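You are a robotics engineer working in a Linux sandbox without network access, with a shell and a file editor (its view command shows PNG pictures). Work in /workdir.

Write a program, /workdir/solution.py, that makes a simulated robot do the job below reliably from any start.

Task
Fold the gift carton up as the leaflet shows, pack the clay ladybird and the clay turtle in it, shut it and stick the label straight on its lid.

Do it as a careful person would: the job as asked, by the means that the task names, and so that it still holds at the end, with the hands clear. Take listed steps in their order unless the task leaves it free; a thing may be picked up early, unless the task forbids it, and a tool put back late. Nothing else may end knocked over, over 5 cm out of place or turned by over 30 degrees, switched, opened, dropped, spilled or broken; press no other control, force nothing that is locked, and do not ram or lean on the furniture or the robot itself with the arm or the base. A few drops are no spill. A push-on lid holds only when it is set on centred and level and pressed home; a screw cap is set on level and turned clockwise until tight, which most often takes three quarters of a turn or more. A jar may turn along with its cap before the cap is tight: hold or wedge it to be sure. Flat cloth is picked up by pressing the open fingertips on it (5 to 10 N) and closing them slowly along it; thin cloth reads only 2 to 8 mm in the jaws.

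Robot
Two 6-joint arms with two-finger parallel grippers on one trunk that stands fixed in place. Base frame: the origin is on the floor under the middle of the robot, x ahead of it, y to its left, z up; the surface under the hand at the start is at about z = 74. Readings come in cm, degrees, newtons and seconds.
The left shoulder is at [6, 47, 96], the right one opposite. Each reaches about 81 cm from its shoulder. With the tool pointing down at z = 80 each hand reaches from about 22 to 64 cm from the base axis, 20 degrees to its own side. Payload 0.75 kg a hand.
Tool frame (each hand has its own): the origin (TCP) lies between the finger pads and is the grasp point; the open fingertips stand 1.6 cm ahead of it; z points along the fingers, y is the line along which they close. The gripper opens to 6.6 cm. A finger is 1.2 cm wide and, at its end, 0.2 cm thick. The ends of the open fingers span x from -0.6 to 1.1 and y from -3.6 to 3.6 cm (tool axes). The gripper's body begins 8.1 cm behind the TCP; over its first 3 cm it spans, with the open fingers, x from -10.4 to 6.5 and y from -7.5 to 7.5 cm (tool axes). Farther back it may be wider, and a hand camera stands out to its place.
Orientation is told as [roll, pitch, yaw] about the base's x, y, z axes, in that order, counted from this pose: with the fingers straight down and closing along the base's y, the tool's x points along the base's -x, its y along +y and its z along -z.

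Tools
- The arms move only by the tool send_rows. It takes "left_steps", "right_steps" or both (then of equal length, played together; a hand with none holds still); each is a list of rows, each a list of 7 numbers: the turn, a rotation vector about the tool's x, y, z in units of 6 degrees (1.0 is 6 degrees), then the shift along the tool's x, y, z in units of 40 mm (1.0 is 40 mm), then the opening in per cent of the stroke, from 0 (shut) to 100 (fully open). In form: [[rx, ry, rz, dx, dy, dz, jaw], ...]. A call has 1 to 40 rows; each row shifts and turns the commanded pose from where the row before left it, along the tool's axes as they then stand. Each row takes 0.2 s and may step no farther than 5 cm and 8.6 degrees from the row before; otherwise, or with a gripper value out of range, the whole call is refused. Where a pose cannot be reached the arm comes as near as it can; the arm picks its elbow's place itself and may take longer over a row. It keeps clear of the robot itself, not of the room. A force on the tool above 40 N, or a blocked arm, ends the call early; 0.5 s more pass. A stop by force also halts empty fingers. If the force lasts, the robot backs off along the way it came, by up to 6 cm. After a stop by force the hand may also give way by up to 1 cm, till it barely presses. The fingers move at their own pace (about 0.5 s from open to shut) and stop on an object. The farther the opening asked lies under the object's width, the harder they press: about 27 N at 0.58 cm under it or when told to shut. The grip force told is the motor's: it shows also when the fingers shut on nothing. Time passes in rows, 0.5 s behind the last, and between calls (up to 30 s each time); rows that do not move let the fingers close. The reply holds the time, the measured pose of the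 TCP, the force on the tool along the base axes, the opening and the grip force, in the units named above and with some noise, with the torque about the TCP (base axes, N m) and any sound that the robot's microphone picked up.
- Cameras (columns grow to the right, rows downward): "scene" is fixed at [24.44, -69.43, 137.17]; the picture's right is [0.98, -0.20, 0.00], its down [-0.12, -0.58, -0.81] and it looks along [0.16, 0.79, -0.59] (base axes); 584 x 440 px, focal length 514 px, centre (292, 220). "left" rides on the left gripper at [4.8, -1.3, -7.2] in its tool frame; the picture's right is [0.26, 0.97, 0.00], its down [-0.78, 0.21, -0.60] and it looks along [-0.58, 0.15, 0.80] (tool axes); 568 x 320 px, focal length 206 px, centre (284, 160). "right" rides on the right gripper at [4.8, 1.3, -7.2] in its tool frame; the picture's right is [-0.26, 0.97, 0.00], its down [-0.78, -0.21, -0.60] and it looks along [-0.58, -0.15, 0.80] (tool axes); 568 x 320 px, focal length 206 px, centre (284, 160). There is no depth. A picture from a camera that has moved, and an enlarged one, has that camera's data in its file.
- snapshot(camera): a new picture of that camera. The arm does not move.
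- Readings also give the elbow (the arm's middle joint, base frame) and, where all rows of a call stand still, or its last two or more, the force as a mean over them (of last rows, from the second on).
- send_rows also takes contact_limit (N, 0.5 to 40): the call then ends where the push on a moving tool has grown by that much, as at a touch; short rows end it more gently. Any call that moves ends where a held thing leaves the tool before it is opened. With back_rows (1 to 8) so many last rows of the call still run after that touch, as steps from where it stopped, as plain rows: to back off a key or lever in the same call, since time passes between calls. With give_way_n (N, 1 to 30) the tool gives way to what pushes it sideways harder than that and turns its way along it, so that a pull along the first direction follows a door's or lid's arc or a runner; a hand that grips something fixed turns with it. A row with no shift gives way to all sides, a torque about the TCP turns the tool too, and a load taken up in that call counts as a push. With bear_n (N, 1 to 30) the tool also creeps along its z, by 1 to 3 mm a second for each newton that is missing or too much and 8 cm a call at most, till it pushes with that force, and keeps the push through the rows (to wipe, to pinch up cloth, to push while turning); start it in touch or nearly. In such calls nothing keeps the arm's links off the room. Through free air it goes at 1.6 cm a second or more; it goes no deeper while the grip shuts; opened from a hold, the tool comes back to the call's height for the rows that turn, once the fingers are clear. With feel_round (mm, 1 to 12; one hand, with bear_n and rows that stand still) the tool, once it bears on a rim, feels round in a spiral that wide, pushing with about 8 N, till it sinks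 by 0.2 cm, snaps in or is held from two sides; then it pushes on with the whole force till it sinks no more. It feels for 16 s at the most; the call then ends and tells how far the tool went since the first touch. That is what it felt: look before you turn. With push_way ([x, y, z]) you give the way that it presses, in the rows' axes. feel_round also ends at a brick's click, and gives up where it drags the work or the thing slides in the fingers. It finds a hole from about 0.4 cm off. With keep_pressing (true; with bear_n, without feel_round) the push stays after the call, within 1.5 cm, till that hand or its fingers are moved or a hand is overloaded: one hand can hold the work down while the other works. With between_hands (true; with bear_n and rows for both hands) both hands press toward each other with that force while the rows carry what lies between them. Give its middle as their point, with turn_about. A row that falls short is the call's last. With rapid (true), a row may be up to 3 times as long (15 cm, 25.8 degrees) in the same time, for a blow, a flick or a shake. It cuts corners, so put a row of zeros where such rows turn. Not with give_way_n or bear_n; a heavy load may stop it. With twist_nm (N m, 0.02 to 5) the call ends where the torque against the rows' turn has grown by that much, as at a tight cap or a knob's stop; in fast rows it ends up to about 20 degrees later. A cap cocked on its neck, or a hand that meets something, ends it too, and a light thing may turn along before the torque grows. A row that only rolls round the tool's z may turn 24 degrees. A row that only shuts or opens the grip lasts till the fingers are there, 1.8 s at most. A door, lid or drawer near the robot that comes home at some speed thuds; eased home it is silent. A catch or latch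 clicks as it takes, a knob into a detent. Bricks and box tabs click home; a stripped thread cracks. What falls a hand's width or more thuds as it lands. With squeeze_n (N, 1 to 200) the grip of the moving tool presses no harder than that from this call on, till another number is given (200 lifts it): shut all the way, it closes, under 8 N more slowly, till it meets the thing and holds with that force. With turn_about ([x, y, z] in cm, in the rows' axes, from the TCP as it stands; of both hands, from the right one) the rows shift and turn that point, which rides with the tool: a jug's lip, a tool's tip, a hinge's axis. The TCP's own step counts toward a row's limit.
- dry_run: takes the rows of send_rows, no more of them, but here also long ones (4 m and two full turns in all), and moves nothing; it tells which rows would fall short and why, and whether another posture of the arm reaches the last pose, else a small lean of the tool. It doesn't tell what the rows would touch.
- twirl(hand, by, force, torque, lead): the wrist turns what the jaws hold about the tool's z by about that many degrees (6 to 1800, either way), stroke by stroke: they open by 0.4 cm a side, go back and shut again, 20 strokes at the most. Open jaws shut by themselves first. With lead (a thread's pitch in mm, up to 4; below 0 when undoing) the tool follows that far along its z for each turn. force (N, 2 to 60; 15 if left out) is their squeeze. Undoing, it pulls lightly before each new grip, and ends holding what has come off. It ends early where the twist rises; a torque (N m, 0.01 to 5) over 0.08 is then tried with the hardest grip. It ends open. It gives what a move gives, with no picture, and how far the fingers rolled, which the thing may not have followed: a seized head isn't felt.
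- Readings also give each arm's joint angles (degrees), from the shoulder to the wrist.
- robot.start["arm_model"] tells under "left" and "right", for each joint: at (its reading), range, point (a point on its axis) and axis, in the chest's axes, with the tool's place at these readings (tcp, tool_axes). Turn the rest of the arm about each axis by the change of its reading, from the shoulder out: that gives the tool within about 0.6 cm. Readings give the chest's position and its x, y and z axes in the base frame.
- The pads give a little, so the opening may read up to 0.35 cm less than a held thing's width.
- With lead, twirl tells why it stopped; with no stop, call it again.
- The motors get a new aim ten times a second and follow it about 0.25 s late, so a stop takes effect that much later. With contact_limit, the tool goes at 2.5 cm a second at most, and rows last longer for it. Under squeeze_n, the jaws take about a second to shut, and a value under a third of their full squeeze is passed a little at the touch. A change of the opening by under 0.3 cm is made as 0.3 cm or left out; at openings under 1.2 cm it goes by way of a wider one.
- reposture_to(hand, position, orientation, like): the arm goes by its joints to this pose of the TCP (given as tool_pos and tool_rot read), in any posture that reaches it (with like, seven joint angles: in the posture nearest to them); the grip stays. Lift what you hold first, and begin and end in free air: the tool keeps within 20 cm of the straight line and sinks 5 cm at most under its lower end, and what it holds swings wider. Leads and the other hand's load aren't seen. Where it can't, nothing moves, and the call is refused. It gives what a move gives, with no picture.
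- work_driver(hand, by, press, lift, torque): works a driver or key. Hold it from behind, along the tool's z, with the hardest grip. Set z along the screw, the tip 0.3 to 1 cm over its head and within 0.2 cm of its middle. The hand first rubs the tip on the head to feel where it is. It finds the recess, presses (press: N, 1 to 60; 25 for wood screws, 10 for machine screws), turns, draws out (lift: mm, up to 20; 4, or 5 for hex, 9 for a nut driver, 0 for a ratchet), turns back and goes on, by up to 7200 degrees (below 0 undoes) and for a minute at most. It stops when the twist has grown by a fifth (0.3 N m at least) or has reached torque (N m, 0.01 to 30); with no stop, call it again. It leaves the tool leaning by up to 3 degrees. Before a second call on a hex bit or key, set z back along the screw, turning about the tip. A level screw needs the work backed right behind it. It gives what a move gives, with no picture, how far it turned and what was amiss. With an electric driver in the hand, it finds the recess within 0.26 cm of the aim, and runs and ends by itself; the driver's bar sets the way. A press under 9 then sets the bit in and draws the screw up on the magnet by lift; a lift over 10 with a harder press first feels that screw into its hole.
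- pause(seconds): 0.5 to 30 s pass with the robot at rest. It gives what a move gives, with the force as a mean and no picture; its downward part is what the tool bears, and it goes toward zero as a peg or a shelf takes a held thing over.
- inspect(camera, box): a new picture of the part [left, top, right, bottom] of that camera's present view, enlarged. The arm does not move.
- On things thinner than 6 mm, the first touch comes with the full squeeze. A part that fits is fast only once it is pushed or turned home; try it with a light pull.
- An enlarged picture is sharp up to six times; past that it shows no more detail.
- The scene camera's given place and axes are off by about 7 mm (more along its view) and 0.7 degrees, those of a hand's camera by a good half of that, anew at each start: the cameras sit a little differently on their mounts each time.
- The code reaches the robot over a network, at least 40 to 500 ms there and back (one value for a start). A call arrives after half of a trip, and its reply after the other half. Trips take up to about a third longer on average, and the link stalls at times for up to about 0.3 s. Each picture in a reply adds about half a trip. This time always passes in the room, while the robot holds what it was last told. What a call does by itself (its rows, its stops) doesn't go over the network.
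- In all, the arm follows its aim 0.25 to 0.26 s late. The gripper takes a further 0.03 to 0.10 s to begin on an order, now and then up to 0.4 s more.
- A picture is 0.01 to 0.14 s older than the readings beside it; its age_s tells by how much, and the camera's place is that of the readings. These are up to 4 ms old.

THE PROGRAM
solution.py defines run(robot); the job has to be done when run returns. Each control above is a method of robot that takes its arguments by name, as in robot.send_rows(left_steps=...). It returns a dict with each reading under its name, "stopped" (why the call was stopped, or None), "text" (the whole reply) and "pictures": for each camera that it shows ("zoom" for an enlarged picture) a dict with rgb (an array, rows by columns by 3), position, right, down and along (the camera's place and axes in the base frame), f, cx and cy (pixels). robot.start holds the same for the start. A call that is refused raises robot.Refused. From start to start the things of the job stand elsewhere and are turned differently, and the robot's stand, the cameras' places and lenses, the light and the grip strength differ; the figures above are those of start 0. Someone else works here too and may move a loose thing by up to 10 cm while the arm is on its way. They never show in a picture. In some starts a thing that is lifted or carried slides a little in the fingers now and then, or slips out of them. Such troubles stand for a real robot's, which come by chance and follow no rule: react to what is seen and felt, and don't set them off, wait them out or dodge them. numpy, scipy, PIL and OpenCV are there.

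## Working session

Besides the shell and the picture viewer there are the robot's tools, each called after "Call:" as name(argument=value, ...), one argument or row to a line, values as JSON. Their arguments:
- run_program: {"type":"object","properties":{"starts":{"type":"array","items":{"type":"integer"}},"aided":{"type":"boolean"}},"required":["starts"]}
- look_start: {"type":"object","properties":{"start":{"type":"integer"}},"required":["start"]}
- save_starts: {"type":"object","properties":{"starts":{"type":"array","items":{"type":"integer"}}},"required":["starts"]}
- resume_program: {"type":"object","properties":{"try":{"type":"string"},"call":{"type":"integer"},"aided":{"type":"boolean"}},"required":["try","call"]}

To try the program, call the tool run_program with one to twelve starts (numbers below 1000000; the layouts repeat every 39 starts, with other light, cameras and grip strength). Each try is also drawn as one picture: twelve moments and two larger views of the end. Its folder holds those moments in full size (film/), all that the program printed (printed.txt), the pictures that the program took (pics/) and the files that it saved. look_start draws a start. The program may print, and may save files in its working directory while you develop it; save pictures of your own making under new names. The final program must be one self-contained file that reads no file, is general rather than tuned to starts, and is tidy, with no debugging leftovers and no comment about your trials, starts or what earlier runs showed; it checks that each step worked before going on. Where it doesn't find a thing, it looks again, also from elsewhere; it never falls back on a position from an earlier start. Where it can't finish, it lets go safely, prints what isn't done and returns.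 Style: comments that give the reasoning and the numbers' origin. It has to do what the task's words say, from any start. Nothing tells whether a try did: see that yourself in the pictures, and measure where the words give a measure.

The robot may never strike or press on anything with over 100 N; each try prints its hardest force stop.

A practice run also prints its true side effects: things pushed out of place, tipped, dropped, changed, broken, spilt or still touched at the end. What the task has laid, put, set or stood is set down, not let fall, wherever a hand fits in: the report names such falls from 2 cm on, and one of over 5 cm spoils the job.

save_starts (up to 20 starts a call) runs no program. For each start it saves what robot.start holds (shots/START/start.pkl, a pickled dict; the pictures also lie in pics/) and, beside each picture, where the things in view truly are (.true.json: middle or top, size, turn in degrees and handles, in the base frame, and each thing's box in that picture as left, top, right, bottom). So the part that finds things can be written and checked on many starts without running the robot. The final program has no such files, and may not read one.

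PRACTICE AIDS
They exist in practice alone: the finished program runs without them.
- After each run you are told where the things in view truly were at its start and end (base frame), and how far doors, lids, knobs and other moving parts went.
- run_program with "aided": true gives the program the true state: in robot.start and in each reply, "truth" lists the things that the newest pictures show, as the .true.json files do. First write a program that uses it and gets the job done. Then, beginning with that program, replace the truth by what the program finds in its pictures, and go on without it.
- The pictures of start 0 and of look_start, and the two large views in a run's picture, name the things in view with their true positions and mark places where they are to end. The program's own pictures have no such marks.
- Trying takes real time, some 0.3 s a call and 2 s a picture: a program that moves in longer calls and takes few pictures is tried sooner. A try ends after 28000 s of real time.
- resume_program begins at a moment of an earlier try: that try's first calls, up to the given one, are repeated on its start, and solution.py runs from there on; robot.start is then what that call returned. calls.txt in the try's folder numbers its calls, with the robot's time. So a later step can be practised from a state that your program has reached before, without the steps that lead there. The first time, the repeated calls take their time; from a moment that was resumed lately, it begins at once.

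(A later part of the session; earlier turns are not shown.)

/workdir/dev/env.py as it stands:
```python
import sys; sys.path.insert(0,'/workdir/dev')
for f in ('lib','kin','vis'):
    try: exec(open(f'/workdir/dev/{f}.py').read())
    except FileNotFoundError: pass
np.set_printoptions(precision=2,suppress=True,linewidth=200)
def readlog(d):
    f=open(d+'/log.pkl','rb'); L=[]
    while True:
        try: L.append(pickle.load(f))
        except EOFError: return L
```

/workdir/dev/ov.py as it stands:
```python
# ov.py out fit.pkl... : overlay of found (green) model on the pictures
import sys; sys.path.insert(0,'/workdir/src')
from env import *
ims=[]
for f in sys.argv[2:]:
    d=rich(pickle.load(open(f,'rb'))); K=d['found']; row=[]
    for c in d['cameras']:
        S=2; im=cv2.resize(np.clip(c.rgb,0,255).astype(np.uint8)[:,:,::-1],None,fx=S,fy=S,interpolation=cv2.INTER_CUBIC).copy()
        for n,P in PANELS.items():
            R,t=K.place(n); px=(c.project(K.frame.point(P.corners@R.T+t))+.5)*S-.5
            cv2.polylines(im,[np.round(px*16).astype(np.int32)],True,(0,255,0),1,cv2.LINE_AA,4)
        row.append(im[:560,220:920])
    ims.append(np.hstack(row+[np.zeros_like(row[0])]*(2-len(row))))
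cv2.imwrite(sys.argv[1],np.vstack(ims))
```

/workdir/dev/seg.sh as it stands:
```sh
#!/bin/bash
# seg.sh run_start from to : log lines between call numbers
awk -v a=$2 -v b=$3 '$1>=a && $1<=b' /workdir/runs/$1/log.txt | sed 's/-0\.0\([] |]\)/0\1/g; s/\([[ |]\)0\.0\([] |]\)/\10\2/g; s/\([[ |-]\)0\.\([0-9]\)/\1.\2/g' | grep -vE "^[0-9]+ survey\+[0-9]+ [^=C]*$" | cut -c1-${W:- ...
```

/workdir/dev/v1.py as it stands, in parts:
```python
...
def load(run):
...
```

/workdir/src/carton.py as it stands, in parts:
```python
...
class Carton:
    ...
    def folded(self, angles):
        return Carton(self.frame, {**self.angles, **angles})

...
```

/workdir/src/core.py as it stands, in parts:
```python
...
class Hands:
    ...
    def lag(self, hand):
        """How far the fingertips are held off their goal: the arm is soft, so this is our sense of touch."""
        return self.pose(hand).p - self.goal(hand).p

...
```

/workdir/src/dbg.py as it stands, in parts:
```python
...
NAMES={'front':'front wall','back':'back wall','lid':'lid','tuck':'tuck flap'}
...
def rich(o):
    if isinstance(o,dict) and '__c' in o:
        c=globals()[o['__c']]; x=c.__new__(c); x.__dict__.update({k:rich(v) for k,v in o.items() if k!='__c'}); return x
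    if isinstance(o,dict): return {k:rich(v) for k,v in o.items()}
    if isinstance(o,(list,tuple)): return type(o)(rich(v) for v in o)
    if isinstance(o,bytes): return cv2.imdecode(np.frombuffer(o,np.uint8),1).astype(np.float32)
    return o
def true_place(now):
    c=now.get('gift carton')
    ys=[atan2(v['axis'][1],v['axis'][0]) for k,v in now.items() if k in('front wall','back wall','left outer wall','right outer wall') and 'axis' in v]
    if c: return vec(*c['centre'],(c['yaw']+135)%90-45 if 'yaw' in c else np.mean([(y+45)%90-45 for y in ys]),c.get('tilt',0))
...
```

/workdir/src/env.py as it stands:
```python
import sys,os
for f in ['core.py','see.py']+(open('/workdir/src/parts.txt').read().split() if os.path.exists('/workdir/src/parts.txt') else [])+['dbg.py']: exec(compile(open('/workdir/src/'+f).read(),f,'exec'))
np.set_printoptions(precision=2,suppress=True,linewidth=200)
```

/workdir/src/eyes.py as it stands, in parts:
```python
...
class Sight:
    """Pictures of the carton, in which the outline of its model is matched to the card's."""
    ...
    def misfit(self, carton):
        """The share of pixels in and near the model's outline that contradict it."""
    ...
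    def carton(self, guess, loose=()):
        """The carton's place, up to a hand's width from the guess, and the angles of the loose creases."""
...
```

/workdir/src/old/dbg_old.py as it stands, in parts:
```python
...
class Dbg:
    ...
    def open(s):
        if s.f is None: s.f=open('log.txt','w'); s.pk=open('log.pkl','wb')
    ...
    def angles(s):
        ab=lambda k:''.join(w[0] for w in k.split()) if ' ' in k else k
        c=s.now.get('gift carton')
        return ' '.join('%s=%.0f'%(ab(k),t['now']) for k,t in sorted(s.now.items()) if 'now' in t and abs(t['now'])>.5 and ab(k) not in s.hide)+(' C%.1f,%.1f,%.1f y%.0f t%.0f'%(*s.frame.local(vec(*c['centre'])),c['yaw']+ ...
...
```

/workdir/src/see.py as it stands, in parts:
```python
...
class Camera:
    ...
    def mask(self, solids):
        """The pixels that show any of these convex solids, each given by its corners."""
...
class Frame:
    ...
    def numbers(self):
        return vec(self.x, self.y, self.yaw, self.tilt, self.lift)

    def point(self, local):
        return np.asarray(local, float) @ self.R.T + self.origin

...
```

View /workdir/dev/v.png

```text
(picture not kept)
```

```bash
cd /workdir/src; cat > /tmp/a.py <<'E'
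import sys,glob; sys.path.insert(0,'/workdir/src')
from env import *
for s in (3,4,9,18,25):
  out=[]
  for f in sorted(glob.glob('/workdir/runs/056_start%d/my/fit_*.pkl'%s)):
    d=rich(pickle.load(open(f,'rb'))); T=d['alltruth']
    if 'back' not in d['loose'] or T['back wall']['now']<60 or d['found'].angles['back']<50: continue
    S=Sight(d['cameras']); K=S.carton(d['guess'].folded({'lid':-1}),[n for n in d['loose'] if n!='lid'])
    out.append('%d:%d(%.0f) %.0f/%.0f%+.0f'%(d['n'],len(S.cameras),d['found'].angles['lid'],K.angles['back'],T['back wall']['now'],T['lid']['now']))
  print(s,' | '.join(out[:10]))
E
python3 /tmp/a.py
```

```text
3 79:2(-2) 74/78-7 | 83:1(-2) 72/78-7 | 104:2(-2) 74/75-6 | 108:1(-2) 73/75-6 | 131:2(-2) 72/74-4
4 118:2(-1) 71/74-6 | 122:1(-1) 70/74-6 | 145:2(-1) 72/74-4 | 149:1(-1) 71/74-4 | 163:2(-1) 72/73-4 | 167:1(-1) 70/73-4 | 189:2(-1) 73/74-4 | 210:2(-1) 78/78-4 | 231:2(-1) 78/78-4 | 253:2(-1) 78/78-4
9 101:2(5) 75/77-5 | 105:1(5) 72/77-5 | 127:2(5) 72/73-3 | 131:1(5) 71/73-3 | 152:2(5) 72/72-3 | 172:2(5) 75/75-5 | 178:2(5) 69/71-4 | 229:2(5) -32/90-5 | 232:2(5) -32/90-5
18 106:2(-5) 78/78-1 | 110:1(-5) 79/77-1 | 132:2(-5) 77/75+1 | 136:1(-5) 78/75+1 | 158:2(-5) 79/77+1
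25 81:2(2) 75/78-6 | 85:1(2) 72/78-6 | 107:2(2) 75/77-5 | 110:2(2) 75/77-5 | 114:1(2) 74/77-5 | 129:2(2) 72/73-3 | 133:1(2) 71/73-3 | 156:2(2) 72/73-3 | 177:2(2) 73/75-5 | 183:2(2) 70/72-5
```

```bash
cd /workdir; dev/seg.sh 056_start18 32 92 | grep -vE "let_go|settle" | cut -c1-175
```

```text
32 >> turtle 52.2 37.5 -156.1 True true 52.1 38.0 75.5 23.0
32 == STEP clear_the_way ladybird t=66 18:25:38
32 == STEP clear_the_way turtle t=66 18:25:38
32 == STEP fold_walls t=66 18:25:38
35 >> fit .1s 39.0 -.5 -.5 moved 0 .1 0 err .11 -.13 -.49 mis .010 front 0/0 back 0/-0 rbe 0/0 lid 0/-0
36 pry_up_back_wall+15 r[11.5 -26.2 33.8|.2 0 -.3|g6.59] 
38 pry_up_back_wall+15 r[8.4 -12.0 10.9|.1 .1 -.2|g6.59] l[1.2 1.0 5.0|-.3 0 .0|g0.00] 
40 pry_up_back_wall+18 r[8.3 -12.1 4.5|0 -.1 0|g6.59] l[1.4 1.0 1.3|-.1 0 -.2|g0.00] 
41 pry_up_back_wall+18 l[1.5 1.1 1.3|0 .1 -.2|g0.00] 
42 pry_up_back_wall+18 l[1.6 1.1 1.4|.1 .1 -.1|g0.00] 
43 pry_up_back_wall+19 l[1.5 1.3 .4|0 .3 0|g0.00] 
44 bend_ear_up+3 r[8.0 -10.9 3.0|-.3 .1 -.1|g6.59] l[1.5 1.4 .4|0 .4 0|g0.00] 
45 bend_ear_up+8 r[8.0 -10.8 3.8|-.3 .1 -.4|g6.59] rbe=8
46 bend_ear_up+8 r[5.4 -7.7 5.3|-2.9 2.8 -.1|g6.59] rbe=5 C[38.8 -.2 74.7 0 .0]
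46 ## Upset bend_ear_up+10 the finger slipped off the ear's edge
53 >> fit .2s 38.9 -.4 -.2 moved -.1 .1 .2 err .05 -.20 -.24 mis .010 front -1/0 back 0/0 rbe 7/5 lid 0/-0
54 pry_up_back_wall+15 r[11.3 -26.3 34.1|0 .0 0|g6.59] 
56 pry_up_back_wall+15 r[8.3 -12.2 11.0|0 -.2 -.1|g6.59] l[1.2 1.2 4.7|-.3 .2 -.3|g0.00] 
58 pry_up_back_wall+18 r[8.4 -12.2 4.5|.1 -.1 0|g6.59] l[1.2 1.1 1.2|-.3 .1 -.3|g0.00] 
59 pry_up_back_wall+18 r[8.4 -12.0 4.6|.1 0 .1|g6.59] l[1.7 1.1 1.6|.2 .1 .1|g0.00] 
60 pry_up_back_wall+18 l[1.7 .9 1.8|.2 -.1 .3|g0.00] 
61 pry_up_back_wall+18 l[1.5 1.0 1.6|0 0 .1|g0.00] 
62 pry_up_back_wall+19 l[1.5 1.2 .4|0 .2 0|g0.00] 
63 bend_ear_up+3 r[6.5 -9.1 3.1|-1.8 1.9 .1|g6.59] l[1.5 1.3 .4|0 .3 0|g0.00] rbe=14
64 bend_ear_up+8 r[5.8 -8.3 4.0|-2.5 2.6 -.1|g6.59] rbe=34
64 ## Upset bend_ear_up+10 the finger slipped off the ear's edge
71 >> fit .2s 39.3 0 1.8 moved .3 .4 2.0 err .06 -.23 -1.24 mis .010 front -1/0 back 0/0 rbe 16/12 lid -1/-0
72 pry_up_back_wall+15 r[10.3 -27.2 34.2|.1 .1 0|g6.59] 
74 pry_up_back_wall+15 r[8.2 -12.1 10.9|-.2 -.1 -.1|g6.59] l[1.3 1.0 4.9|-.2 0 -.1|g0.00] 
76 pry_up_back_wall+18 r[8.4 -12.1 4.5|0 -.1 0|g6.59] l[1.5 1.0 1.5|0 0 0|g0.00] 
77 pry_up_back_wall+19 l[1.4 1.2 .4|-.1 .2 0|g0.00] 
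78 pry_up_back_wall+22 r[8.6 -9.5 3.1|-.5 .6 0|g6.59] 
79 pry_up_back_wall+23 r[9.6 -5.3 3.0|-.7 .6 -.1|g6.59] l[1.4 1.6 .3|-.1 .6 -.1|g0.00] bw=11 rbe=33 C[39.1 .5 74.7 4.0 0]
80 pry_up_back_wall+26 r[9.0 -5.7 3.7|-.5 0 -1.1|g6.59] l[1.4 1.6 .4|-.1 .6 0|g0.00] bw=16 rbe=30
81 pry_up_back_wall+26 r[4.0 -6.7 5.4|-.1 -.2 0|g6.59] l[1.4 1.6 .4|-.2 .6 0|g0.00] bw=66 rbe=15
82 pry_up_back_wall+27 r[7.0 -6.7 3.9|.1 -.2 0|g0.22] bw=60 rbe=6
83 pry_up_back_wall+30 l[-.2 7.2 10.0|.1 .1 0|g0.00] 
84 overfold_walls+9 l[-3.0 21.1 25.1|.1 .1 .1|g6.59] 
85 overfold_walls+14 r[5.9 -8.3 13.5|.1 -.1 -.5|g0.22] bw=31 C[39.2 1.6 86.4 -17.0 4.0]
87 overfold_walls+20 r[6.5 -9.2 13.6|.1 -.1 -.4|g0.22] rbe=4 C[39.9 .7 86.5 -17.0 4.0]
88 overfold_walls+21 l[9.8 22.9 34.3|-.1 .1 .1|g6.59] 
90 overfold_walls+21 l[-8.6 17.9 14.6|.1 0 -.2|g6.59] 
91 overfold_walls+22 l[-6.9 10.3 13.9|-.1 .1 -.2|g6.59] 
92 overfold_walls+23 l[-6.8 10.2 13.8|0 .0 -.4|g0.22] bw=35 C[40.0 .7 86.9 -17.0 8.0]
```

```bash
cd /workdir; dev/seg.sh 056_start27 72 110 | cut -c1-175; echo; dev/seg.sh 056_start4 149 206 | grep -E "=|##|!!" | cut -c1-175
```

```text
72 pry_up_back_wall+22 r[8.6 -9.8 3.1|-.4 .2 .1|g6.61] 
73 pry_up_back_wall+23 r[9.8 -5.6 3.1|-.5 .2 0|g6.61] l[1.4 1.2 .3|-.1 .2 -.1|g0.00] bw=12 rbe=32
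74 pry_up_back_wall+26 r[9.1 -5.7 3.9|-.5 .1 -.8|g6.61] l[1.4 1.2 .3|-.1 .2 -.1|g0.00] bw=22
75 pry_up_back_wall+26 r[3.7 -6.6 5.1|-.5 -.1 -.3|g6.61] l[1.3 1.2 .3|-.2 .2 -.1|g0.00] bw=64 lid=-2 rbe=22
76 pry_up_back_wall+27 r[6.8 -6.9 3.8|-.1 -.4 -.2|g0.28] bw=55 rbe=8 C[28.7 13.1 74.7 -2.0 0]
77 pry_up_back_wall+30 l[-.6 6.9 10.0|0 -.1 0|g0.00] bw=57
78 overfold_walls+9 l[6.7 20.7 24.8|-.1 .1 -.2|g6.61] 
79 overfold_walls+14 r[16.9 -11.4 13.7|0 -.2 -.3|g0.20] bw=28 C[39.6 10.8 86.4 -18.0 1.0]
81 overfold_walls+20 r[17.6 -12.1 13.9|.1 -.3 -.2|g0.20]  C[40.4 10.0 86.6 -18.0 1.0]
82 overfold_walls+21 l[20.1 11.8 33.9|0 .1 -.1|g6.61] 
84 overfold_walls+21 l[1.2 14.3 14.7|0 -.1 -.1|g6.61] 
85 overfold_walls+22 l[3.4 6.8 14.1|0 .1 0|g6.61] 
86 overfold_walls+23 l[3.4 6.7 13.9|0 .1 -.2|g0.20] bw=34 C[40.5 10.1 87.1 -18.0 7.0]
87 !! stopped in row 16 (left hand): the held thing left the tool; the commanded pose is now the measured one
90 both_to+6 l[9.8 4.3 14.0|-.1 .1 0|g0.00] r[18.8 -10.3 14.4|-.1 -.1 -.4|g0.20] bw=25 low=-5 C[40.3 10.2 85.1 -6.0 13.0]
93 both_to+6 l[12.0 7.4 19.0|-.1 .2 0|g0.00] r[16.0 -6.7 11.5|.2 -.2 .1|g0.22] bw=65 low=-2 C[40.8 13.0 79.4 1.0 27.0]
95 both_to+6 l[1.3 7.2 4.7|0 .1 0|g0.00] r[13.7 -6.7 4.6|.2 -.1 .2|g0.22] bw=75 low=0 C[36.8 13.1 74.8 0 1.0]
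96 let_go+6 l[-7.0 14.6 18.7|0 0 -.1|g2.49] 
97 let_go+6 r[8.8 -15.4 18.2|.1 -.1 -.2|g2.72] rbe=14 C[29.6 14.6 74.7 -16.0 0]
98 survey+4 l[12.4 4.9 41.9|.1 0 -.1|g6.58] r[12.8 -32.5 41.2|0 0 .0|g6.41] bw=36
103 >> fit .2s 29.3 14.7 -16.4 moved -6.2 1.2 -16.4 err -.35 .07 -.40 mis .025 front -2/1 back 41/36 lid -9/-3
103 ## Upset fold_walls+11 a wall does not stand
106 >> fit .2s 29.3 14.4 -16.1 moved 0 -.2 .3 err -.33 -.15 -.08 mis .024 front 3/1 back 40/36 rbe 17/14 lid -7/-3
107 drag+9 l[-2.8 0 9.1|0 0 .1|g6.58] 
108 !! left hand out of reach, approached as far as the arm can: row 11 (row 11: the arm would meet the robot's body; short by .6 cm and 0 degrees)
110 ## Upset drag+10 out of reach
110 drag+10 l[-.6 .1 1.6|0 .1 0|g6.58] 

154 !! right hand out of reach, approached as far as the arm can: row 2 (row 2: the arm would meet the robot's body; short by .8 cm and 0 degrees)
156 ## Upset fold_ear+15 out of reach
157 let_go+6 l[-1.6 7.0 14.5|-.1 0 0|g2.51] fw=80 rfe=2 C[35.1 12.7 74.7 -2.0 0]
165 press_floor+8 l[.2 -1.1 .3|.2 .4 -.1|g0.00] fw=83 lfe=99
173 fold_ear+15 r[-4.6 -8.1 2.8|.1 .1 .2|g5.45] rfe=35
174 fold_ear+16 r[-4.6 -5.6 2.7|.1 0 .3|g0.93] fw=90 rfe=16
176 fold_ear+18 r[-4.8 -11.5 8.0|.1 0 .1|g5.59] rfe=26
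179 fold_ear+15 r[5.9 -8.6 3.4|.3 -.4 0|g5.45] bw=76 rbe=95
180 fold_ear+16 r[5.3 -5.6 2.3|-.1 0 0|g0.87] bw=82 rbe=172 rlw=4
182 fold_ear+18 r[5.6 -11.6 8.7|-.1 -.1 0|g5.53] bw=74 rbe=101 rlw=2
183 let_go+6 l[-.8 6.8 14.3|.1 0 0|g2.51] lfe=97 C[35.3 13.1 74.7 1.0 0]
184 let_go+6 r[5.7 -19.5 22.7|0 .0 -.2|g6.59] fw=81
189 == STEP fold_sides t=488 18:33:58
194 pinch_right_side+6 l[2.9 7.5 3.4|0 -.1 -.1|g0.21] lbe=91 C[35.2 12.7 74.8 0 .0]
196 pinch_right_side+13 l[3.9 8.3 4.1|-.2 0 0|g0.21] r[-2.5 -21.3 2.4|0 0 .1|g4.10] bw=71 C[35.4 13.3 76.2 2.0 16.0]
198 pinch_right_side+15 l[2.0 8.4 2.7|0 .1 -.1|g0.21] r[-2.7 -17.3 3.4|-.2 .2 0|g4.10] bw=92 riw=3 row=7 rwt=3 C[35.4 13.5 74.9 1.0 1.0]
199 raise_flap+4 r[-2.6 -7.0 11.8|-.4 0 .1|g4.10] low=2
200 raise_flap+5 r[-2.6 -18.6 13.4|-.2 .1 0|g4.10] lbe=92 riw=-1
202 roll_side+16 r[-1.1 -19.6 9.7|-.3 .2 .1|g0.00] lfe=99 C[35.1 13.6 74.8 1.0 0]
203 roll_side+17 r[-.6 -6.3 5.9|0 .0 .2|g6.29] row=-0
204 roll_side+19 r[-.6 -7.6 1.4|0 .2 .2|g1.48] rwt=32
205 ## Upset roll_side+21 the right side did not roll over
206 let_go+6 l[-.9 12.2 17.5|0 0 .1|g2.72] bw=78 C[34.9 13.5 74.7 0 .0]
```

```bash
cd /workdir; dev/seg.sh 056_start18 218 352 | grep -E "=|##|!!|>>|shut_lid|set_down" | cut -c1-170; grep -E "^(149|167) >>" runs/056_start4/log.txt;  grep -E "^(107) >>" runs/056_start25/log.txt
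```

```text
218 >> fit .2s 36.7 .9 .7 moved .5 .1 .4 err .12 -.20 -1.27 mis .036 lo 92/90 ro 92/90 lid 2/1
218 >> fit .1s 36.7 .9 .7 moved 0 .0 0 err .12 -.20 -1.27 mis .036 lo 92/90 ro 92/90 lid 2/1
218 == STEP pack ladybird t=526 18:35:17
218 >> fit .1s 36.7 .9 .7 moved 0 0 .0 err .09 -.20 -1.27 mis .037 lid 2/1
220 >> ladybird 48.6 19.8 -151.0 True true 48.5 20.2 75.5 30.0
222 >> ladybird 48.5 19.8 -149.4 True true 48.5 20.2 75.5 30.0
231 set_down+2 l[.4 -2.5 .7|.1 .1 0|g3.71] 
232 set_down+5 l[.4 -2.5 .7|.1 .1 0|g4.61] 
233 set_down+6 l[.5 -2.7 5.7|.2 -.1 0|g4.61] 
235 >> ladybird 37.6 -1.7 173.0 True true 37.4 -1.4 75.8 1.0
236 == STEP pack turtle t=560 18:35:45
239 >> fit .1s 36.8 .9 .7 moved .1 0 0 err .16 -.24 -1.27 mis .039 lid 2/1
241 >> turtle 52.2 37.4 -155.4 True true 52.1 38.0 75.5 23.0
243 >> turtle 52.2 37.4 -156.1 True true 52.1 38.0 75.5 23.0
250 set_down+2 l[.3 2.4 .9|0 -.2 .2|g3.74] 
251 set_down+5 l[.3 2.4 .9|0 -.1 .2|g4.64] 
252 set_down+6 l[.3 2.4 5.6|0 -.2 -.1|g4.64] 
254 >> turtle 36.9 3.2 169.4 True true 37.4 3.5 75.8 .0
255 == STEP bend_flaps left t=597 18:36:12
258 >> fit .1s 36.8 .9 .9 moved .1 .1 .2 err .22 -.17 -1.07 mis .049 lid 2/1
269 bend_tuck+13 l[.8 4.9 14.4|.1 .1 .1|g0.18] lid=4 tf=104
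270 bend_tuck+14 l[.1 14.7 18.8|.3 .1 -.1|g2.99] lid=1
271 bend_wing+17 l[10.9 20.3 33.8|.1 .1 -.2|g5.08] tf=52
275 bend_wing+20 l[4.9 10.5 11.3|.2 .1 -.1|g0.18] llw=3
276 bend_wing+21 l[1.8 7.1 11.5|.3 .1 .1|g0.18] llw=91 lid=-10
277 bend_wing+22 l[-.4 12.0 13.0|.4 -.1 -.1|g2.48] llw=45 lid=1 C[37.0 1.1 74.9 -2.0 1.0]
279 bend_wing+25 l[4.7 4.6 10.9|.3 .4 -.2|g0.90] llw=19
281 bend_wing+27 l[4.2 15.4 10.9|.1 .1 0|g5.44] bw=91 llw=33
287 >> fit .2s 36.7 1.1 -1.1 moved -.1 .2 -2.0 err -.02 -.19 -2.08 mis .060 lid 2/1 tuck 50/52 lw 38/33
287 ## Upset bend_flaps+15 a flap of the lid is not bent
290 >> fit .1s 36.8 1.1 -.8 moved .1 0 .2 err .08 -.19 -1.83 mis .055 lid 3/1
301 bend_wing+24 l[4.5 5.4 10.5|0 .2 -.4|g4.90] llw=120 lid=-1
302 bend_wing+25 l[4.7 4.7 10.9|.4 .5 -.2|g0.90] llw=166 C[37.0 1.4 75.1 -1.0 2.0]
304 bend_wing+27 l[4.2 15.2 10.8|.1 -.1 -.1|g5.54] llw=96
310 >> fit .2s 36.9 1.2 -2.5 moved .1 .1 -1.7 err -.04 -.27 -2.55 mis .049 lid 1/-0 tuck 50/52 lw 100/95
310 == STEP bend_flaps right t=736 18:39:38
310 >> fit .1s 37.0 1.2 -1.7 moved .1 0 .8 err .06 -.27 -1.75 mis .045 lid 2/-0
316 anchor+4 l[.6 7.9 4.1|0 0 0|g0.86] liw=86
323 bend_wing+21 r[1.9 -7.3 11.3|.3 -.2 0|g0.18] lid=-11 rlw=90 C[36.7 1.4 74.8 -1.0 0]
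324 bend_wing+22 r[-.6 -12.1 12.9|.2 0 -.2|g2.48] lid=1 rlw=44 C[37.0 1.4 74.9 1.0 1.0]
325 bend_wing+24 r[4.5 -5.4 10.5|-.1 -.1 -.4|g4.90] lid=-1 rlw=121
326 bend_wing+25 r[4.8 -4.6 10.8|.4 -.4 -.3|g0.94] rlw=166 C[37.0 1.4 75.1 1.0 2.0]
328 bend_wing+27 r[4.3 -15.4 10.8|.1 0 -.2|g5.58] rlw=96
336 >> fit .2s 39.2 5.0 9.9 moved .2 0 -.1 err .18 -.19 -1.10 mis .042 lid 1/-0 tuck 49/52 rw 93/96
336 == STEP shut_lid t=802 18:41:11
336 >> fit .1s 39.2 4.9 9.6 moved 0 -.1 -.3 err .18 -.27 -1.38 mis .042 lid 1/-0 tuck 49/52
337 shut_lid+21 l[8.9 12.0 19.7|.1 .2 -.2|g3.96] 
338 shut_lid+22 l[6.5 -.1 19.8|-.2 -.1 -.1|g3.96] 
339 shut_lid+22 l[6.7 0 19.9|-.1 0 -.1|g3.96] 
340 shut_lid+23 l[2.0 0 14.3|.4 .1 .5|g5.18] lid=13 tf=78
341 shut_lid+26 l[1.1 .6 11.1|.5 .7 -.7|g5.94] lid=15 tf=114 C[38.8 5.2 74.7 11.0 0]
342 shut_lid+26 l[.7 .7 9.6|.9 .9 -.1|g5.72] lid=13 tf=125 C[38.4 5.2 74.7 11.0 0]
343 shut_lid+26 l[.1 .6 8.5|.4 .7 -.3|g5.29] lid=4 tf=118 C[37.1 4.8 74.7 12.0 0]
344 shut_lid+26 l[-.9 .4 7.2|0 .4 -.4|g5.22] lid=7 tf=86 C[36.2 4.5 74.7 12.0 0]
345 shut_lid+26 l[-1.3 .3 6.8|.3 .3 .2|g5.54] lid=13 tf=90 C[36.0 4.4 74.7 11.0 0]
346 shut_lid+27 l[-2.5 .2 6.8|.4 .3 .1|g6.59] lid=9 tf=87 C[35.4 4.1 74.7 11.0 0]
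347 shut_lid+28 l[-2.5 .2 7.0|.6 .3 .8|g6.59] lid=4 tf=90 C[35.0 3.9 74.8 11.0 1.0]
348 shut_lid+29 l[-3.1 .1 14.0|0 .1 -.2|g6.59] tf=66 C[34.8 4.0 74.7 11.0 0]
349 survey+4 l[3.1 18.2 21.7|0 .1 0|g6.59] r[-3.0 -18.1 21.6|.1 0 -.1|g6.48] lid=1 tf=60 C[34.8 4.4 74.7 8.0 0]
351 >> fit .1s 34.8 4.3 6.6 moved -4.3 -.7 -3.1 err .03 -.12 -1.45 mis .070 lid 2/1
351 ## Upset shut_lid+31 the lid did not stay shut
149 >> fit 0.1s 34.3 13.0 -5.8 moved -0.0 0.3 0.1 err 0.02 0.57 0.20 mis 0.024 front 83/78 back 72/74
167 >> fit 0.1s 35.4 13.3 0.2 moved -0.1 0.4 0.1 err 0.09 0.62 0.25 mis 0.022 front 88/83 back 70/73
107 >> fit 0.2s 35.7 -1.0 -2.9 moved 0.7 -0.2 -1.8 err 0.72 0.24 0.10 mis 0.020 front 78/75 back 74/77 lfe 98/100 lbe 32/21
```

```bash
cd /workdir; dev/seg.sh 056_start18 276 281; dev/seg.sh 056_start18 299 302;  dev/seg.sh 056_start25 85 102; dev/seg.sh 056_start4 167 174; ls runs/056_start4 runs/056_start4/film; sed -n '170,176p' runs/056_start4/calls.txt | cut -c1-200
```

```text
276 bend_wing+21 l[1.8 7.1 11.5|.3 .1 .1|g0.18] llw=91 lid=-10
277 bend_wing+22 l[-.4 12.0 13.0|.4 -.1 -.1|g2.48] llw=45 lid=1 C[37.0 1.1 74.9 -2.0 1.0]
278 bend_wing+24 l[4.6 5.5 10.6|0 .3 -.3|g4.90] 
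279 bend_wing+25 l[4.7 4.6 10.9|.3 .4 -.2|g0.90] llw=19
281 bend_wing+27 l[4.2 15.4 10.9|.1 .1 0|g5.44] bw=91 llw=33
300 bend_wing+17 l[4.6 16.1 13.6|0 .1 -.1|g5.00] 
301 bend_wing+24 l[4.5 5.4 10.5|0 .2 -.4|g4.90] llw=120 lid=-1
302 bend_wing+25 l[4.7 4.7 10.9|.4 .5 -.2|g0.90] llw=166 C[37.0 1.4 75.1 -1.0 2.0]
85 >> fit .1s 35.0 -.7 -1.1 moved -.4 -.4 -1.2 err .38 -.03 -1.08 mis .027 front 88/81 back 70/78
86 fold_ear+13 l[13.8 25.5 34.8|-.1 0 -.1|g0.00] 
88 fold_ear+13 l[-7.4 13.7 9.8|-.1 .1 -.1|g0.00] 
89 fold_ear+14 l[-7.1 12.6 4.9|.2 .1 -.1|g0.00] 
90 fold_ear+14 l[-7.2 12.5 5.1|.1 0 0|g0.00] 
91 fold_ear+15 l[-4.6 8.5 2.5|.1 .3 0|g5.52] fw=85 lfe=86 C[35.1 -1.1 74.7 -3.0 0]
92 fold_ear+16 l[-4.3 5.9 2.5|.4 .3 0|g0.87] fw=79 lfe=171
94 fold_ear+18 l[-4.9 11.4 8.0|-.1 0 0|g5.54] fw=75 lfe=100
95 fold_ear+13 l[7.9 13.7 9.0|.1 0 0|g0.00] 
96 fold_ear+14 l[7.9 12.5 4.3|0 0 0|g0.00] 
97 fold_ear+15 l[5.4 8.2 3.3|-.1 0 0|g5.46] lbe=29
98 fold_ear+16 l[5.8 5.9 2.4|.4 .3 .1|g0.81] bw=87 lbe=19
100 fold_ear+18 l[5.7 11.4 8.8|0 -.1 .1|g5.49] bw=78 lbe=21
101 let_go+6 l[5.6 19.5 23.0|-.1 0 .1|g6.61] 
102 let_go+6 r[.2 -6.7 14.4|0 .1 .1|g2.49] 
167 >> fit .1s 35.4 13.3 .2 moved -.1 .4 .1 err .09 .62 .25 mis .022 front 88/83 back 70/73
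168 fold_ear+13 r[13.9 -37.9 34.5|.1 .1 .1|g0.00] 
170 fold_ear+13 r[-7.3 -13.4 9.5|-.1 .3 -.4|g0.00] 
171 fold_ear+14 r[-7.3 -12.6 5.3|0 0 .3|g0.00] 
172 fold_ear+14 r[-7.4 -12.5 5.2|-.1 0 .2|g0.00] 
173 fold_ear+15 r[-4.6 -8.1 2.8|.1 .1 .2|g5.45] rfe=35
174 fold_ear+16 r[-4.6 -5.6 2.7|.1 0 .3|g0.93] fw=90 rfe=16
runs/056_start4:
calls.txt
film
film.png
log.txt
my
pics
printed.txt
solution.py

runs/056_start4/film:
00_0s.png
01_37s.png
02_71s.png
03_100s.png
04_130s.png
05_165s.png
06_225s.png
07_298s.png
08_374s.png
09_468s.png
10_619s.png
11_734s.png
170 434.0 s send_rows
171 436.0 s send_rows
172 437.2 s send_rows
173 440.6 s send_rows
174 444.0 s send_rows
175 448.8 s pause
176 451.6 s send_rows
```

```bash
cd /workdir; grep -n -A32 "^def shut" src/old/x17.py | cut -c1-230; cut -c1-170 runs/047_start3/log.txt | head -24; cut -c1-170 runs/046_start3/log.txt | tail -22 | head -14
```

```text
91:def shut(H,K,h):
92-    s=SIDE[h]; F=K.frame
93-    def at(a,t,dt,dl,up=0,more=0):
94-        k=K.folded({'lid':a,'tuck':t}); f=k.spot('tuck',20.3+dt,0,-.15); r=k.spot('lid',20.3-dl,0,-.15); d=r-f; R=rot_y(-atan2(d[2],d[0]))
95-        return tag(F.pose((f+r)/2+up*R[:,2],R@aim(-90*s,np.interp(a,(0,60),(35,18))),np.linalg.norm(d)+more,(0,0,-4)),k)
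96-    def first(a,t,off=0,gap=4):
97-        k=K.folded({'lid':a,'tuck':t}); return tag(finger(F,k.spot('tuck',23.5,0,-.15-off),rot_y(25)@aim(-90*s,35),gap,(-1,0,0)),k)
98-    def press(a,push=0,off=0,x=15.5):
99-        k=K.folded({'lid':a,'tuck':180-a}); return tag(finger(F,k.spot('lid',x,0,-.2-off),rot_y(np.interp(a,(72,90),(-12,0)))@aim(-90*s,15),6.6,(1,0,0),(0,0,-push)),k)
100-    if DBG.n!=325: H.swing({h:first(0,52,4)}); H.settle(h); H.look(h); mark(H,'above')
101-    H.move({h:[first(0,52),first(5,70),first(15,82,gap=5.2)]},speed=3); DBG.state('on',h)
102-    for q in ([(25,94,3.2,4.8)],[(33,102,3.2,5.3),(42,110,3.2,5.6)],[(50,119,3.2,5.8)],[(62,119,3.1,5.8)],[(71,112,2.9,5.5)]):
103-        H.move({h:[at(*a) for a in q]},speed=3); DBG.state('lid%d'%q[-1][0],h)
104-    H.move({h:press(74)},speed=4); DBG.state('74',h); H.look(h)
105-    for p in (0,10,22): H.move({h:press(90,p)},speed=3); DBG.state('p%d'%p,h)
106-    H.move({h:[press(90),press(90,0,3)]},speed=3); DBG.state('off',h)
107-    H.move({h:[press(90),press(90,22)]},speed=3); H.call('pause',seconds=30); H.move({h:[press(90),press(90,0,3)]},speed=3); DBG.state('off',h)
108-    H.move({h:H.goal(h).shifted((0,s*8,6)).opened(6.6)}); H.look(h); H.call('pause',seconds=30); DBG.state('shut',h)
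109-def run(robot):
110-    H,F=resume(robot,'046_start3',325); K=Carton(F,DBG.extra['angles']); assume(K); DBG.hide='lbe lfe rbe rfe liw riw low row fw bw lwt rwt'.split(); H.look('left')
111-    DBG.n=325; shut(H,K,'left'); true_carton(H); mark(H,'shut')
326 on l[1.93 -0.05 14.21] lag[0.33 -0.04 0.32] F[10 -8 -0] g5.22 | lid=14 rlw=102 tf=80 C0.0,0.0,0.1 y-0 t0
327 lid25 l[0.78 0.42 11.19] lag[0.23 0.43 -0.62] F[-7 6 5] g5.66 | lid=22 rlw=102 tf=109 C-0.2,0.2,0.1 y-1 t0
328 lid42 l[-0.22 0.32 9.54] lag[0.11 0.33 -0.16] F[7 -6 4] g5.66 | lid=39 rlw=102 tf=116 C-0.1,0.2,0.1 y-1 t0
329 lid50 l[-0.51 0.14 9.04] lag[-0.02 0.14 0.25] F[4 -5 6] g5.40 | lid=45 rlw=102 tf=116 C0.1,-0.0,0.1 y-0 t0
330 lid62 l[-0.91 0.05 8.01] lag[0.03 0.05 0.35] F[5 -6 6] g5.33 | lid=56 rlw=102 tf=116 C0.1,-0.1,0.1 y-0 t0
331 lid71 l[-1.21 0.04 7.18] lag[0.25 0.05 0.31] F[7 -8 3] g5.51 | lid=63 rlw=102 tf=116 C0.0,0.0,0.1 y-0 t0
332 74 l[-2.57 -0.13 7.23] lag[0.24 -0.12 0.31] F[-1 4 2] g6.59 | lid=61 rlw=102 tf=106 C-1.0,-0.3,0.1 y4 t0
334 p0 l[-2.94 -0.24 6.77] lag[0.17 -0.23 0.52] F[-6 8 5] g6.59 | lid=79 rlw=102 tf=99 C-1.1,-0.3,0.1 y4 t0
335 p10 l[-3.09 -0.02 6.04] lag[0.01 -0.02 -0.21] F[2 -4 12] g6.59 | lid=92 rlw=102 tf=88 C-1.1,-0.1,0.1 y4 t0
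336 p22 l[-3.11 0.18 5.91] lag[-0.02 0.18 -0.34] F[-1 -4 17] g6.59 | lid=92 rlw=102 tf=88 C-1.1,-0.1,0.1 y4 t0
337 off l[-3.16 0.09 8.98] lag[-0.06 0.09 -0.27] F[-0 -1 -7] g6.59 | lid=92 rlw=102 tf=88 C-1.1,-0.1,0.1 y4 t0
340 off l[-3.04 0.10 9.09] lag[0.06 0.10 -0.16] F[-1 -0 -6] g6.59 | lid=92 rlw=102 tf=88 C-1.1,-0.1,0.1 y4 t0
343 shut l[-2.99 8.07 15.50] lag[-0.20 0.07 0.25] F[2 -3 -2] g6.59 | llw=96 lid=92 rlw=102 tf=88 C-1.1,-0.1,0.1 y4 t0
347 MARK shut
304 wing92 l[0.30 7.94 3.95] lag[-0.30 -0.04 -0.15] F[2 1 20] g0.89 r[1.59 -7.06 11.22] lag[-0.11 0.03 -0.23] F[-1 -8 1] g0.22 | llw=96 lid=-2 rlw=91 tf=53 C-0.0,-0.2,0.4
305 wing free r[-0.15 -11.68 14.16] lag[-0.04 0.03 -0.06] F[4 7 -4] g2.52 | llw=96 lid=-1 rlw=45 C0.1,-0.1,0.4 y1 t2
306 w130 l[0.31 8.01 3.92] lag[-0.30 0.04 -0.18] F[1 1 22] g0.89 r[4.78 -5.49 10.77] lag[0.04 -0.26 -0.28] F[-7 -7 3] g4.88 | llw=96 lid=-2 rlw=120 C0.1,-0.1,0.6 y2 t3
307 !! ['stopped in row 7 (right hand): the held thing left the tool; the commanded pose is now the measured one']
311 pinched l[0.30 8.03 3.91] lag[-0.31 0.05 -0.19] F[-1 0 23] g0.89 r[5.06 -4.65 10.90] lag[0.47 -0.44 -0.15] F[-6 -7 3] g0.59 | llw=96 lid=-1 rlw=172 tf=53 C0.2,-0.1,0.
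313 wout r[4.43 -13.26 11.02] lag[0.10 0.05 -0.03] F[8 5 -6] g5.51 | llw=96 rlw=102 C0.2,-0.2,0.5 y2 t3
322 MARK wings
325 MARK above
326 on l[1.88 -0.06 14.20] lag[0.28 -0.05 0.31] F[11 -9 -0] g5.22 | lid=14 rlw=102 tf=80 C0.0,0.0,0.1 y-0 t0
327 lid25 l[0.51 -0.10 12.25] lag[0.05 -0.09 0.30] F[-9 8 4] g5.62 | lid=24 rlw=102 tf=89 C0.0,0.0,0.1 y-0 t0
328 lid42 l[-0.83 -0.29 10.32] lag[-0.23 -0.30 0.42] F[8 -8 1] g5.66 | lid=42 rlw=102 tf=96 C0.1,-0.1,0.1 y-0 t0
329 lid52 l[-1.18 -0.41 9.36] lag[-0.29 -0.42 0.57] F[6 -9 1] g5.40 | lid=50 rlw=102 tf=100 C0.3,-0.1,0.1 y1 t0
330 lid62 l[-1.57 -0.44 8.27] lag[-0.30 -0.46 0.47] F[6 -9 2] g5.44 | lid=60 rlw=102 tf=98 C0.4,-0.1,0.1 y1 t0
331 lid72 l[-1.92 -0.42 7.32] lag[-0.18 -0.43 0.48] F[6 -8 1] g5.51 | lid=68 rlw=102 tf=93 C0.5,-0.1,0.1 y1 t0
```

```bash
cd /workdir/src
cat > /tmp/a.py <<'E'
import sys,glob; sys.path.insert(0,'/workdir/src')
from env import *
old=Sight.masks
def masks(self, frame, solids):
    faces = [frame.point(solid).reshape(2, -1, 3) for solid in solids]
    return [camera.mask([inner if (inner[0] - outer[0]) @ (camera.p - inner[0]) > 0 else outer for outer, inner in faces]) for camera in self.cameras]
for s,ns in ((3,(79,104,108,131)),(9,(101,127,131,152)),(25,(81,85,156)),(4,(118,167)),(18,(132,158,218,258,287,310,336))):
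  for n in ns:
    d=rich(pickle.load(open('/workdir/runs/056_start%d/my/fit_%03d.pkl'%(s,n),'rb'))); T=d['alltruth']; c=true_place(d['truth']); o=[]
    for m in (old,masks):
      Sight.masks=m; S=Sight(d['cameras']); L=[k for k in d['loose'] if not('back' in d['loose'] and (k=='lid' or 'ear' in k))]
      K=S.carton(d['guess'].folded({'lid':-3}),L)
      o.append('%s m%.3f '%(' '.join('%5.2f'%v for v in K.frame.numbers[:3]-c[[0,1,3]]),S.misfit(K))+' '.join('%s%+.0f'%(k[0],K.angles[k]-T[NAMES[k]]['now']) for k in L))
    print(s,n,len(S.cameras),'%-48s| %s'%tuple(o))
E
python3 /tmp/a.py
```

```text
3 79 2 -0.01  0.18 -0.05 m0.017 f+4 b-2                | -0.05  0.08 -0.17 m0.012 f+1 b-2
3 104 2  0.03  0.09  0.07 m0.015 f+4 b-0                | -0.01  0.03  0.02 m0.011 f+1 b-1
3 108 1 -0.22  0.51  0.75 m0.041 f+6 b-3                | -0.01  0.29 -0.00 m0.035 f+1 b-2
3 131 2  0.01 -0.01 -0.05 m0.011 f+4 b+0 l-2 r-2        |  0.01 -0.01 -0.05 m0.008 f+1 b-1 l-2 r-2
9 101 2  0.12  0.47  0.12 m0.019 f+4 b-0                |  0.17  0.49  0.12 m0.014 f+0 b-1
9 127 2  0.12  0.55 -0.08 m0.017 f+4 b+0                |  0.14  0.56 -0.08 m0.012 f+1 b+0
9 131 1 -0.05  0.92  0.55 m0.050 f+6 b-2                |  0.06  0.84 -0.03 m0.046 f+2 b-1
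9 152 2  0.18  0.49  0.25 m0.014 f+3 b+0 l-2 r-2        |  0.20  0.44  0.25 m0.011 f+0 b+0 l-2 r-2
25 81 2  0.69  0.32  0.12 m0.017 f+4 b-1                |  0.71  0.32  0.08 m0.011 f+1 b-2
25 85 1  0.24  0.17 -1.78 m0.027 f+8 b-5                |  0.34  0.33 -1.70 m0.023 f+4 b-5
25 156 2  0.83  0.15  0.17 m0.011 f+4 b+0 l-2 r-1        |  0.84  0.22  0.10 m0.008 f+1 b-0 l-2 r-2
4 118 2  0.08  0.15  0.10 m0.018 f+4 b-0                |  0.01  0.21  0.03 m0.012 f+1 b-2
4 167 1 -0.04  0.67  0.50 m0.021 f+6 b-2                | -0.11  0.47  0.87 m0.016 f+3 b-3
18 132 2  0.04 -0.17 -0.75 m0.014 f+4 b+3                |  0.04 -0.11 -0.75 m0.011 f+1 b+3
18 158 2  0.12 -0.16 -0.75 m0.014 f+3 b+4 l-2 r-1        |  0.15 -0.19 -0.68 m0.010 f+0 b+3 l-2 r-2
18 218 2  0.10 -0.20 -1.32 m0.037 l+1                    |  0.07 -0.17 -1.35 m0.019 l-1
18 258 2  0.14 -0.24 -1.12 m0.051 l+1                    |  0.05 -0.19 -1.07 m0.032 l-1
18 287 2 -0.01 -0.23 -1.88 m0.058 l+1 t-3 l-0            | -0.03 -0.20 -1.68 m0.033 l+1 t+2 l-17
18 310 2  0.06 -0.27 -1.65 m0.045 l+2                    |  0.02 -0.25 -1.10 m0.024 l+2
18 336 2  0.11 -0.24 -1.10 m0.045 l+0 t-2                |  0.10 -0.24 -0.90 m0.034 l+0 t-0
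```

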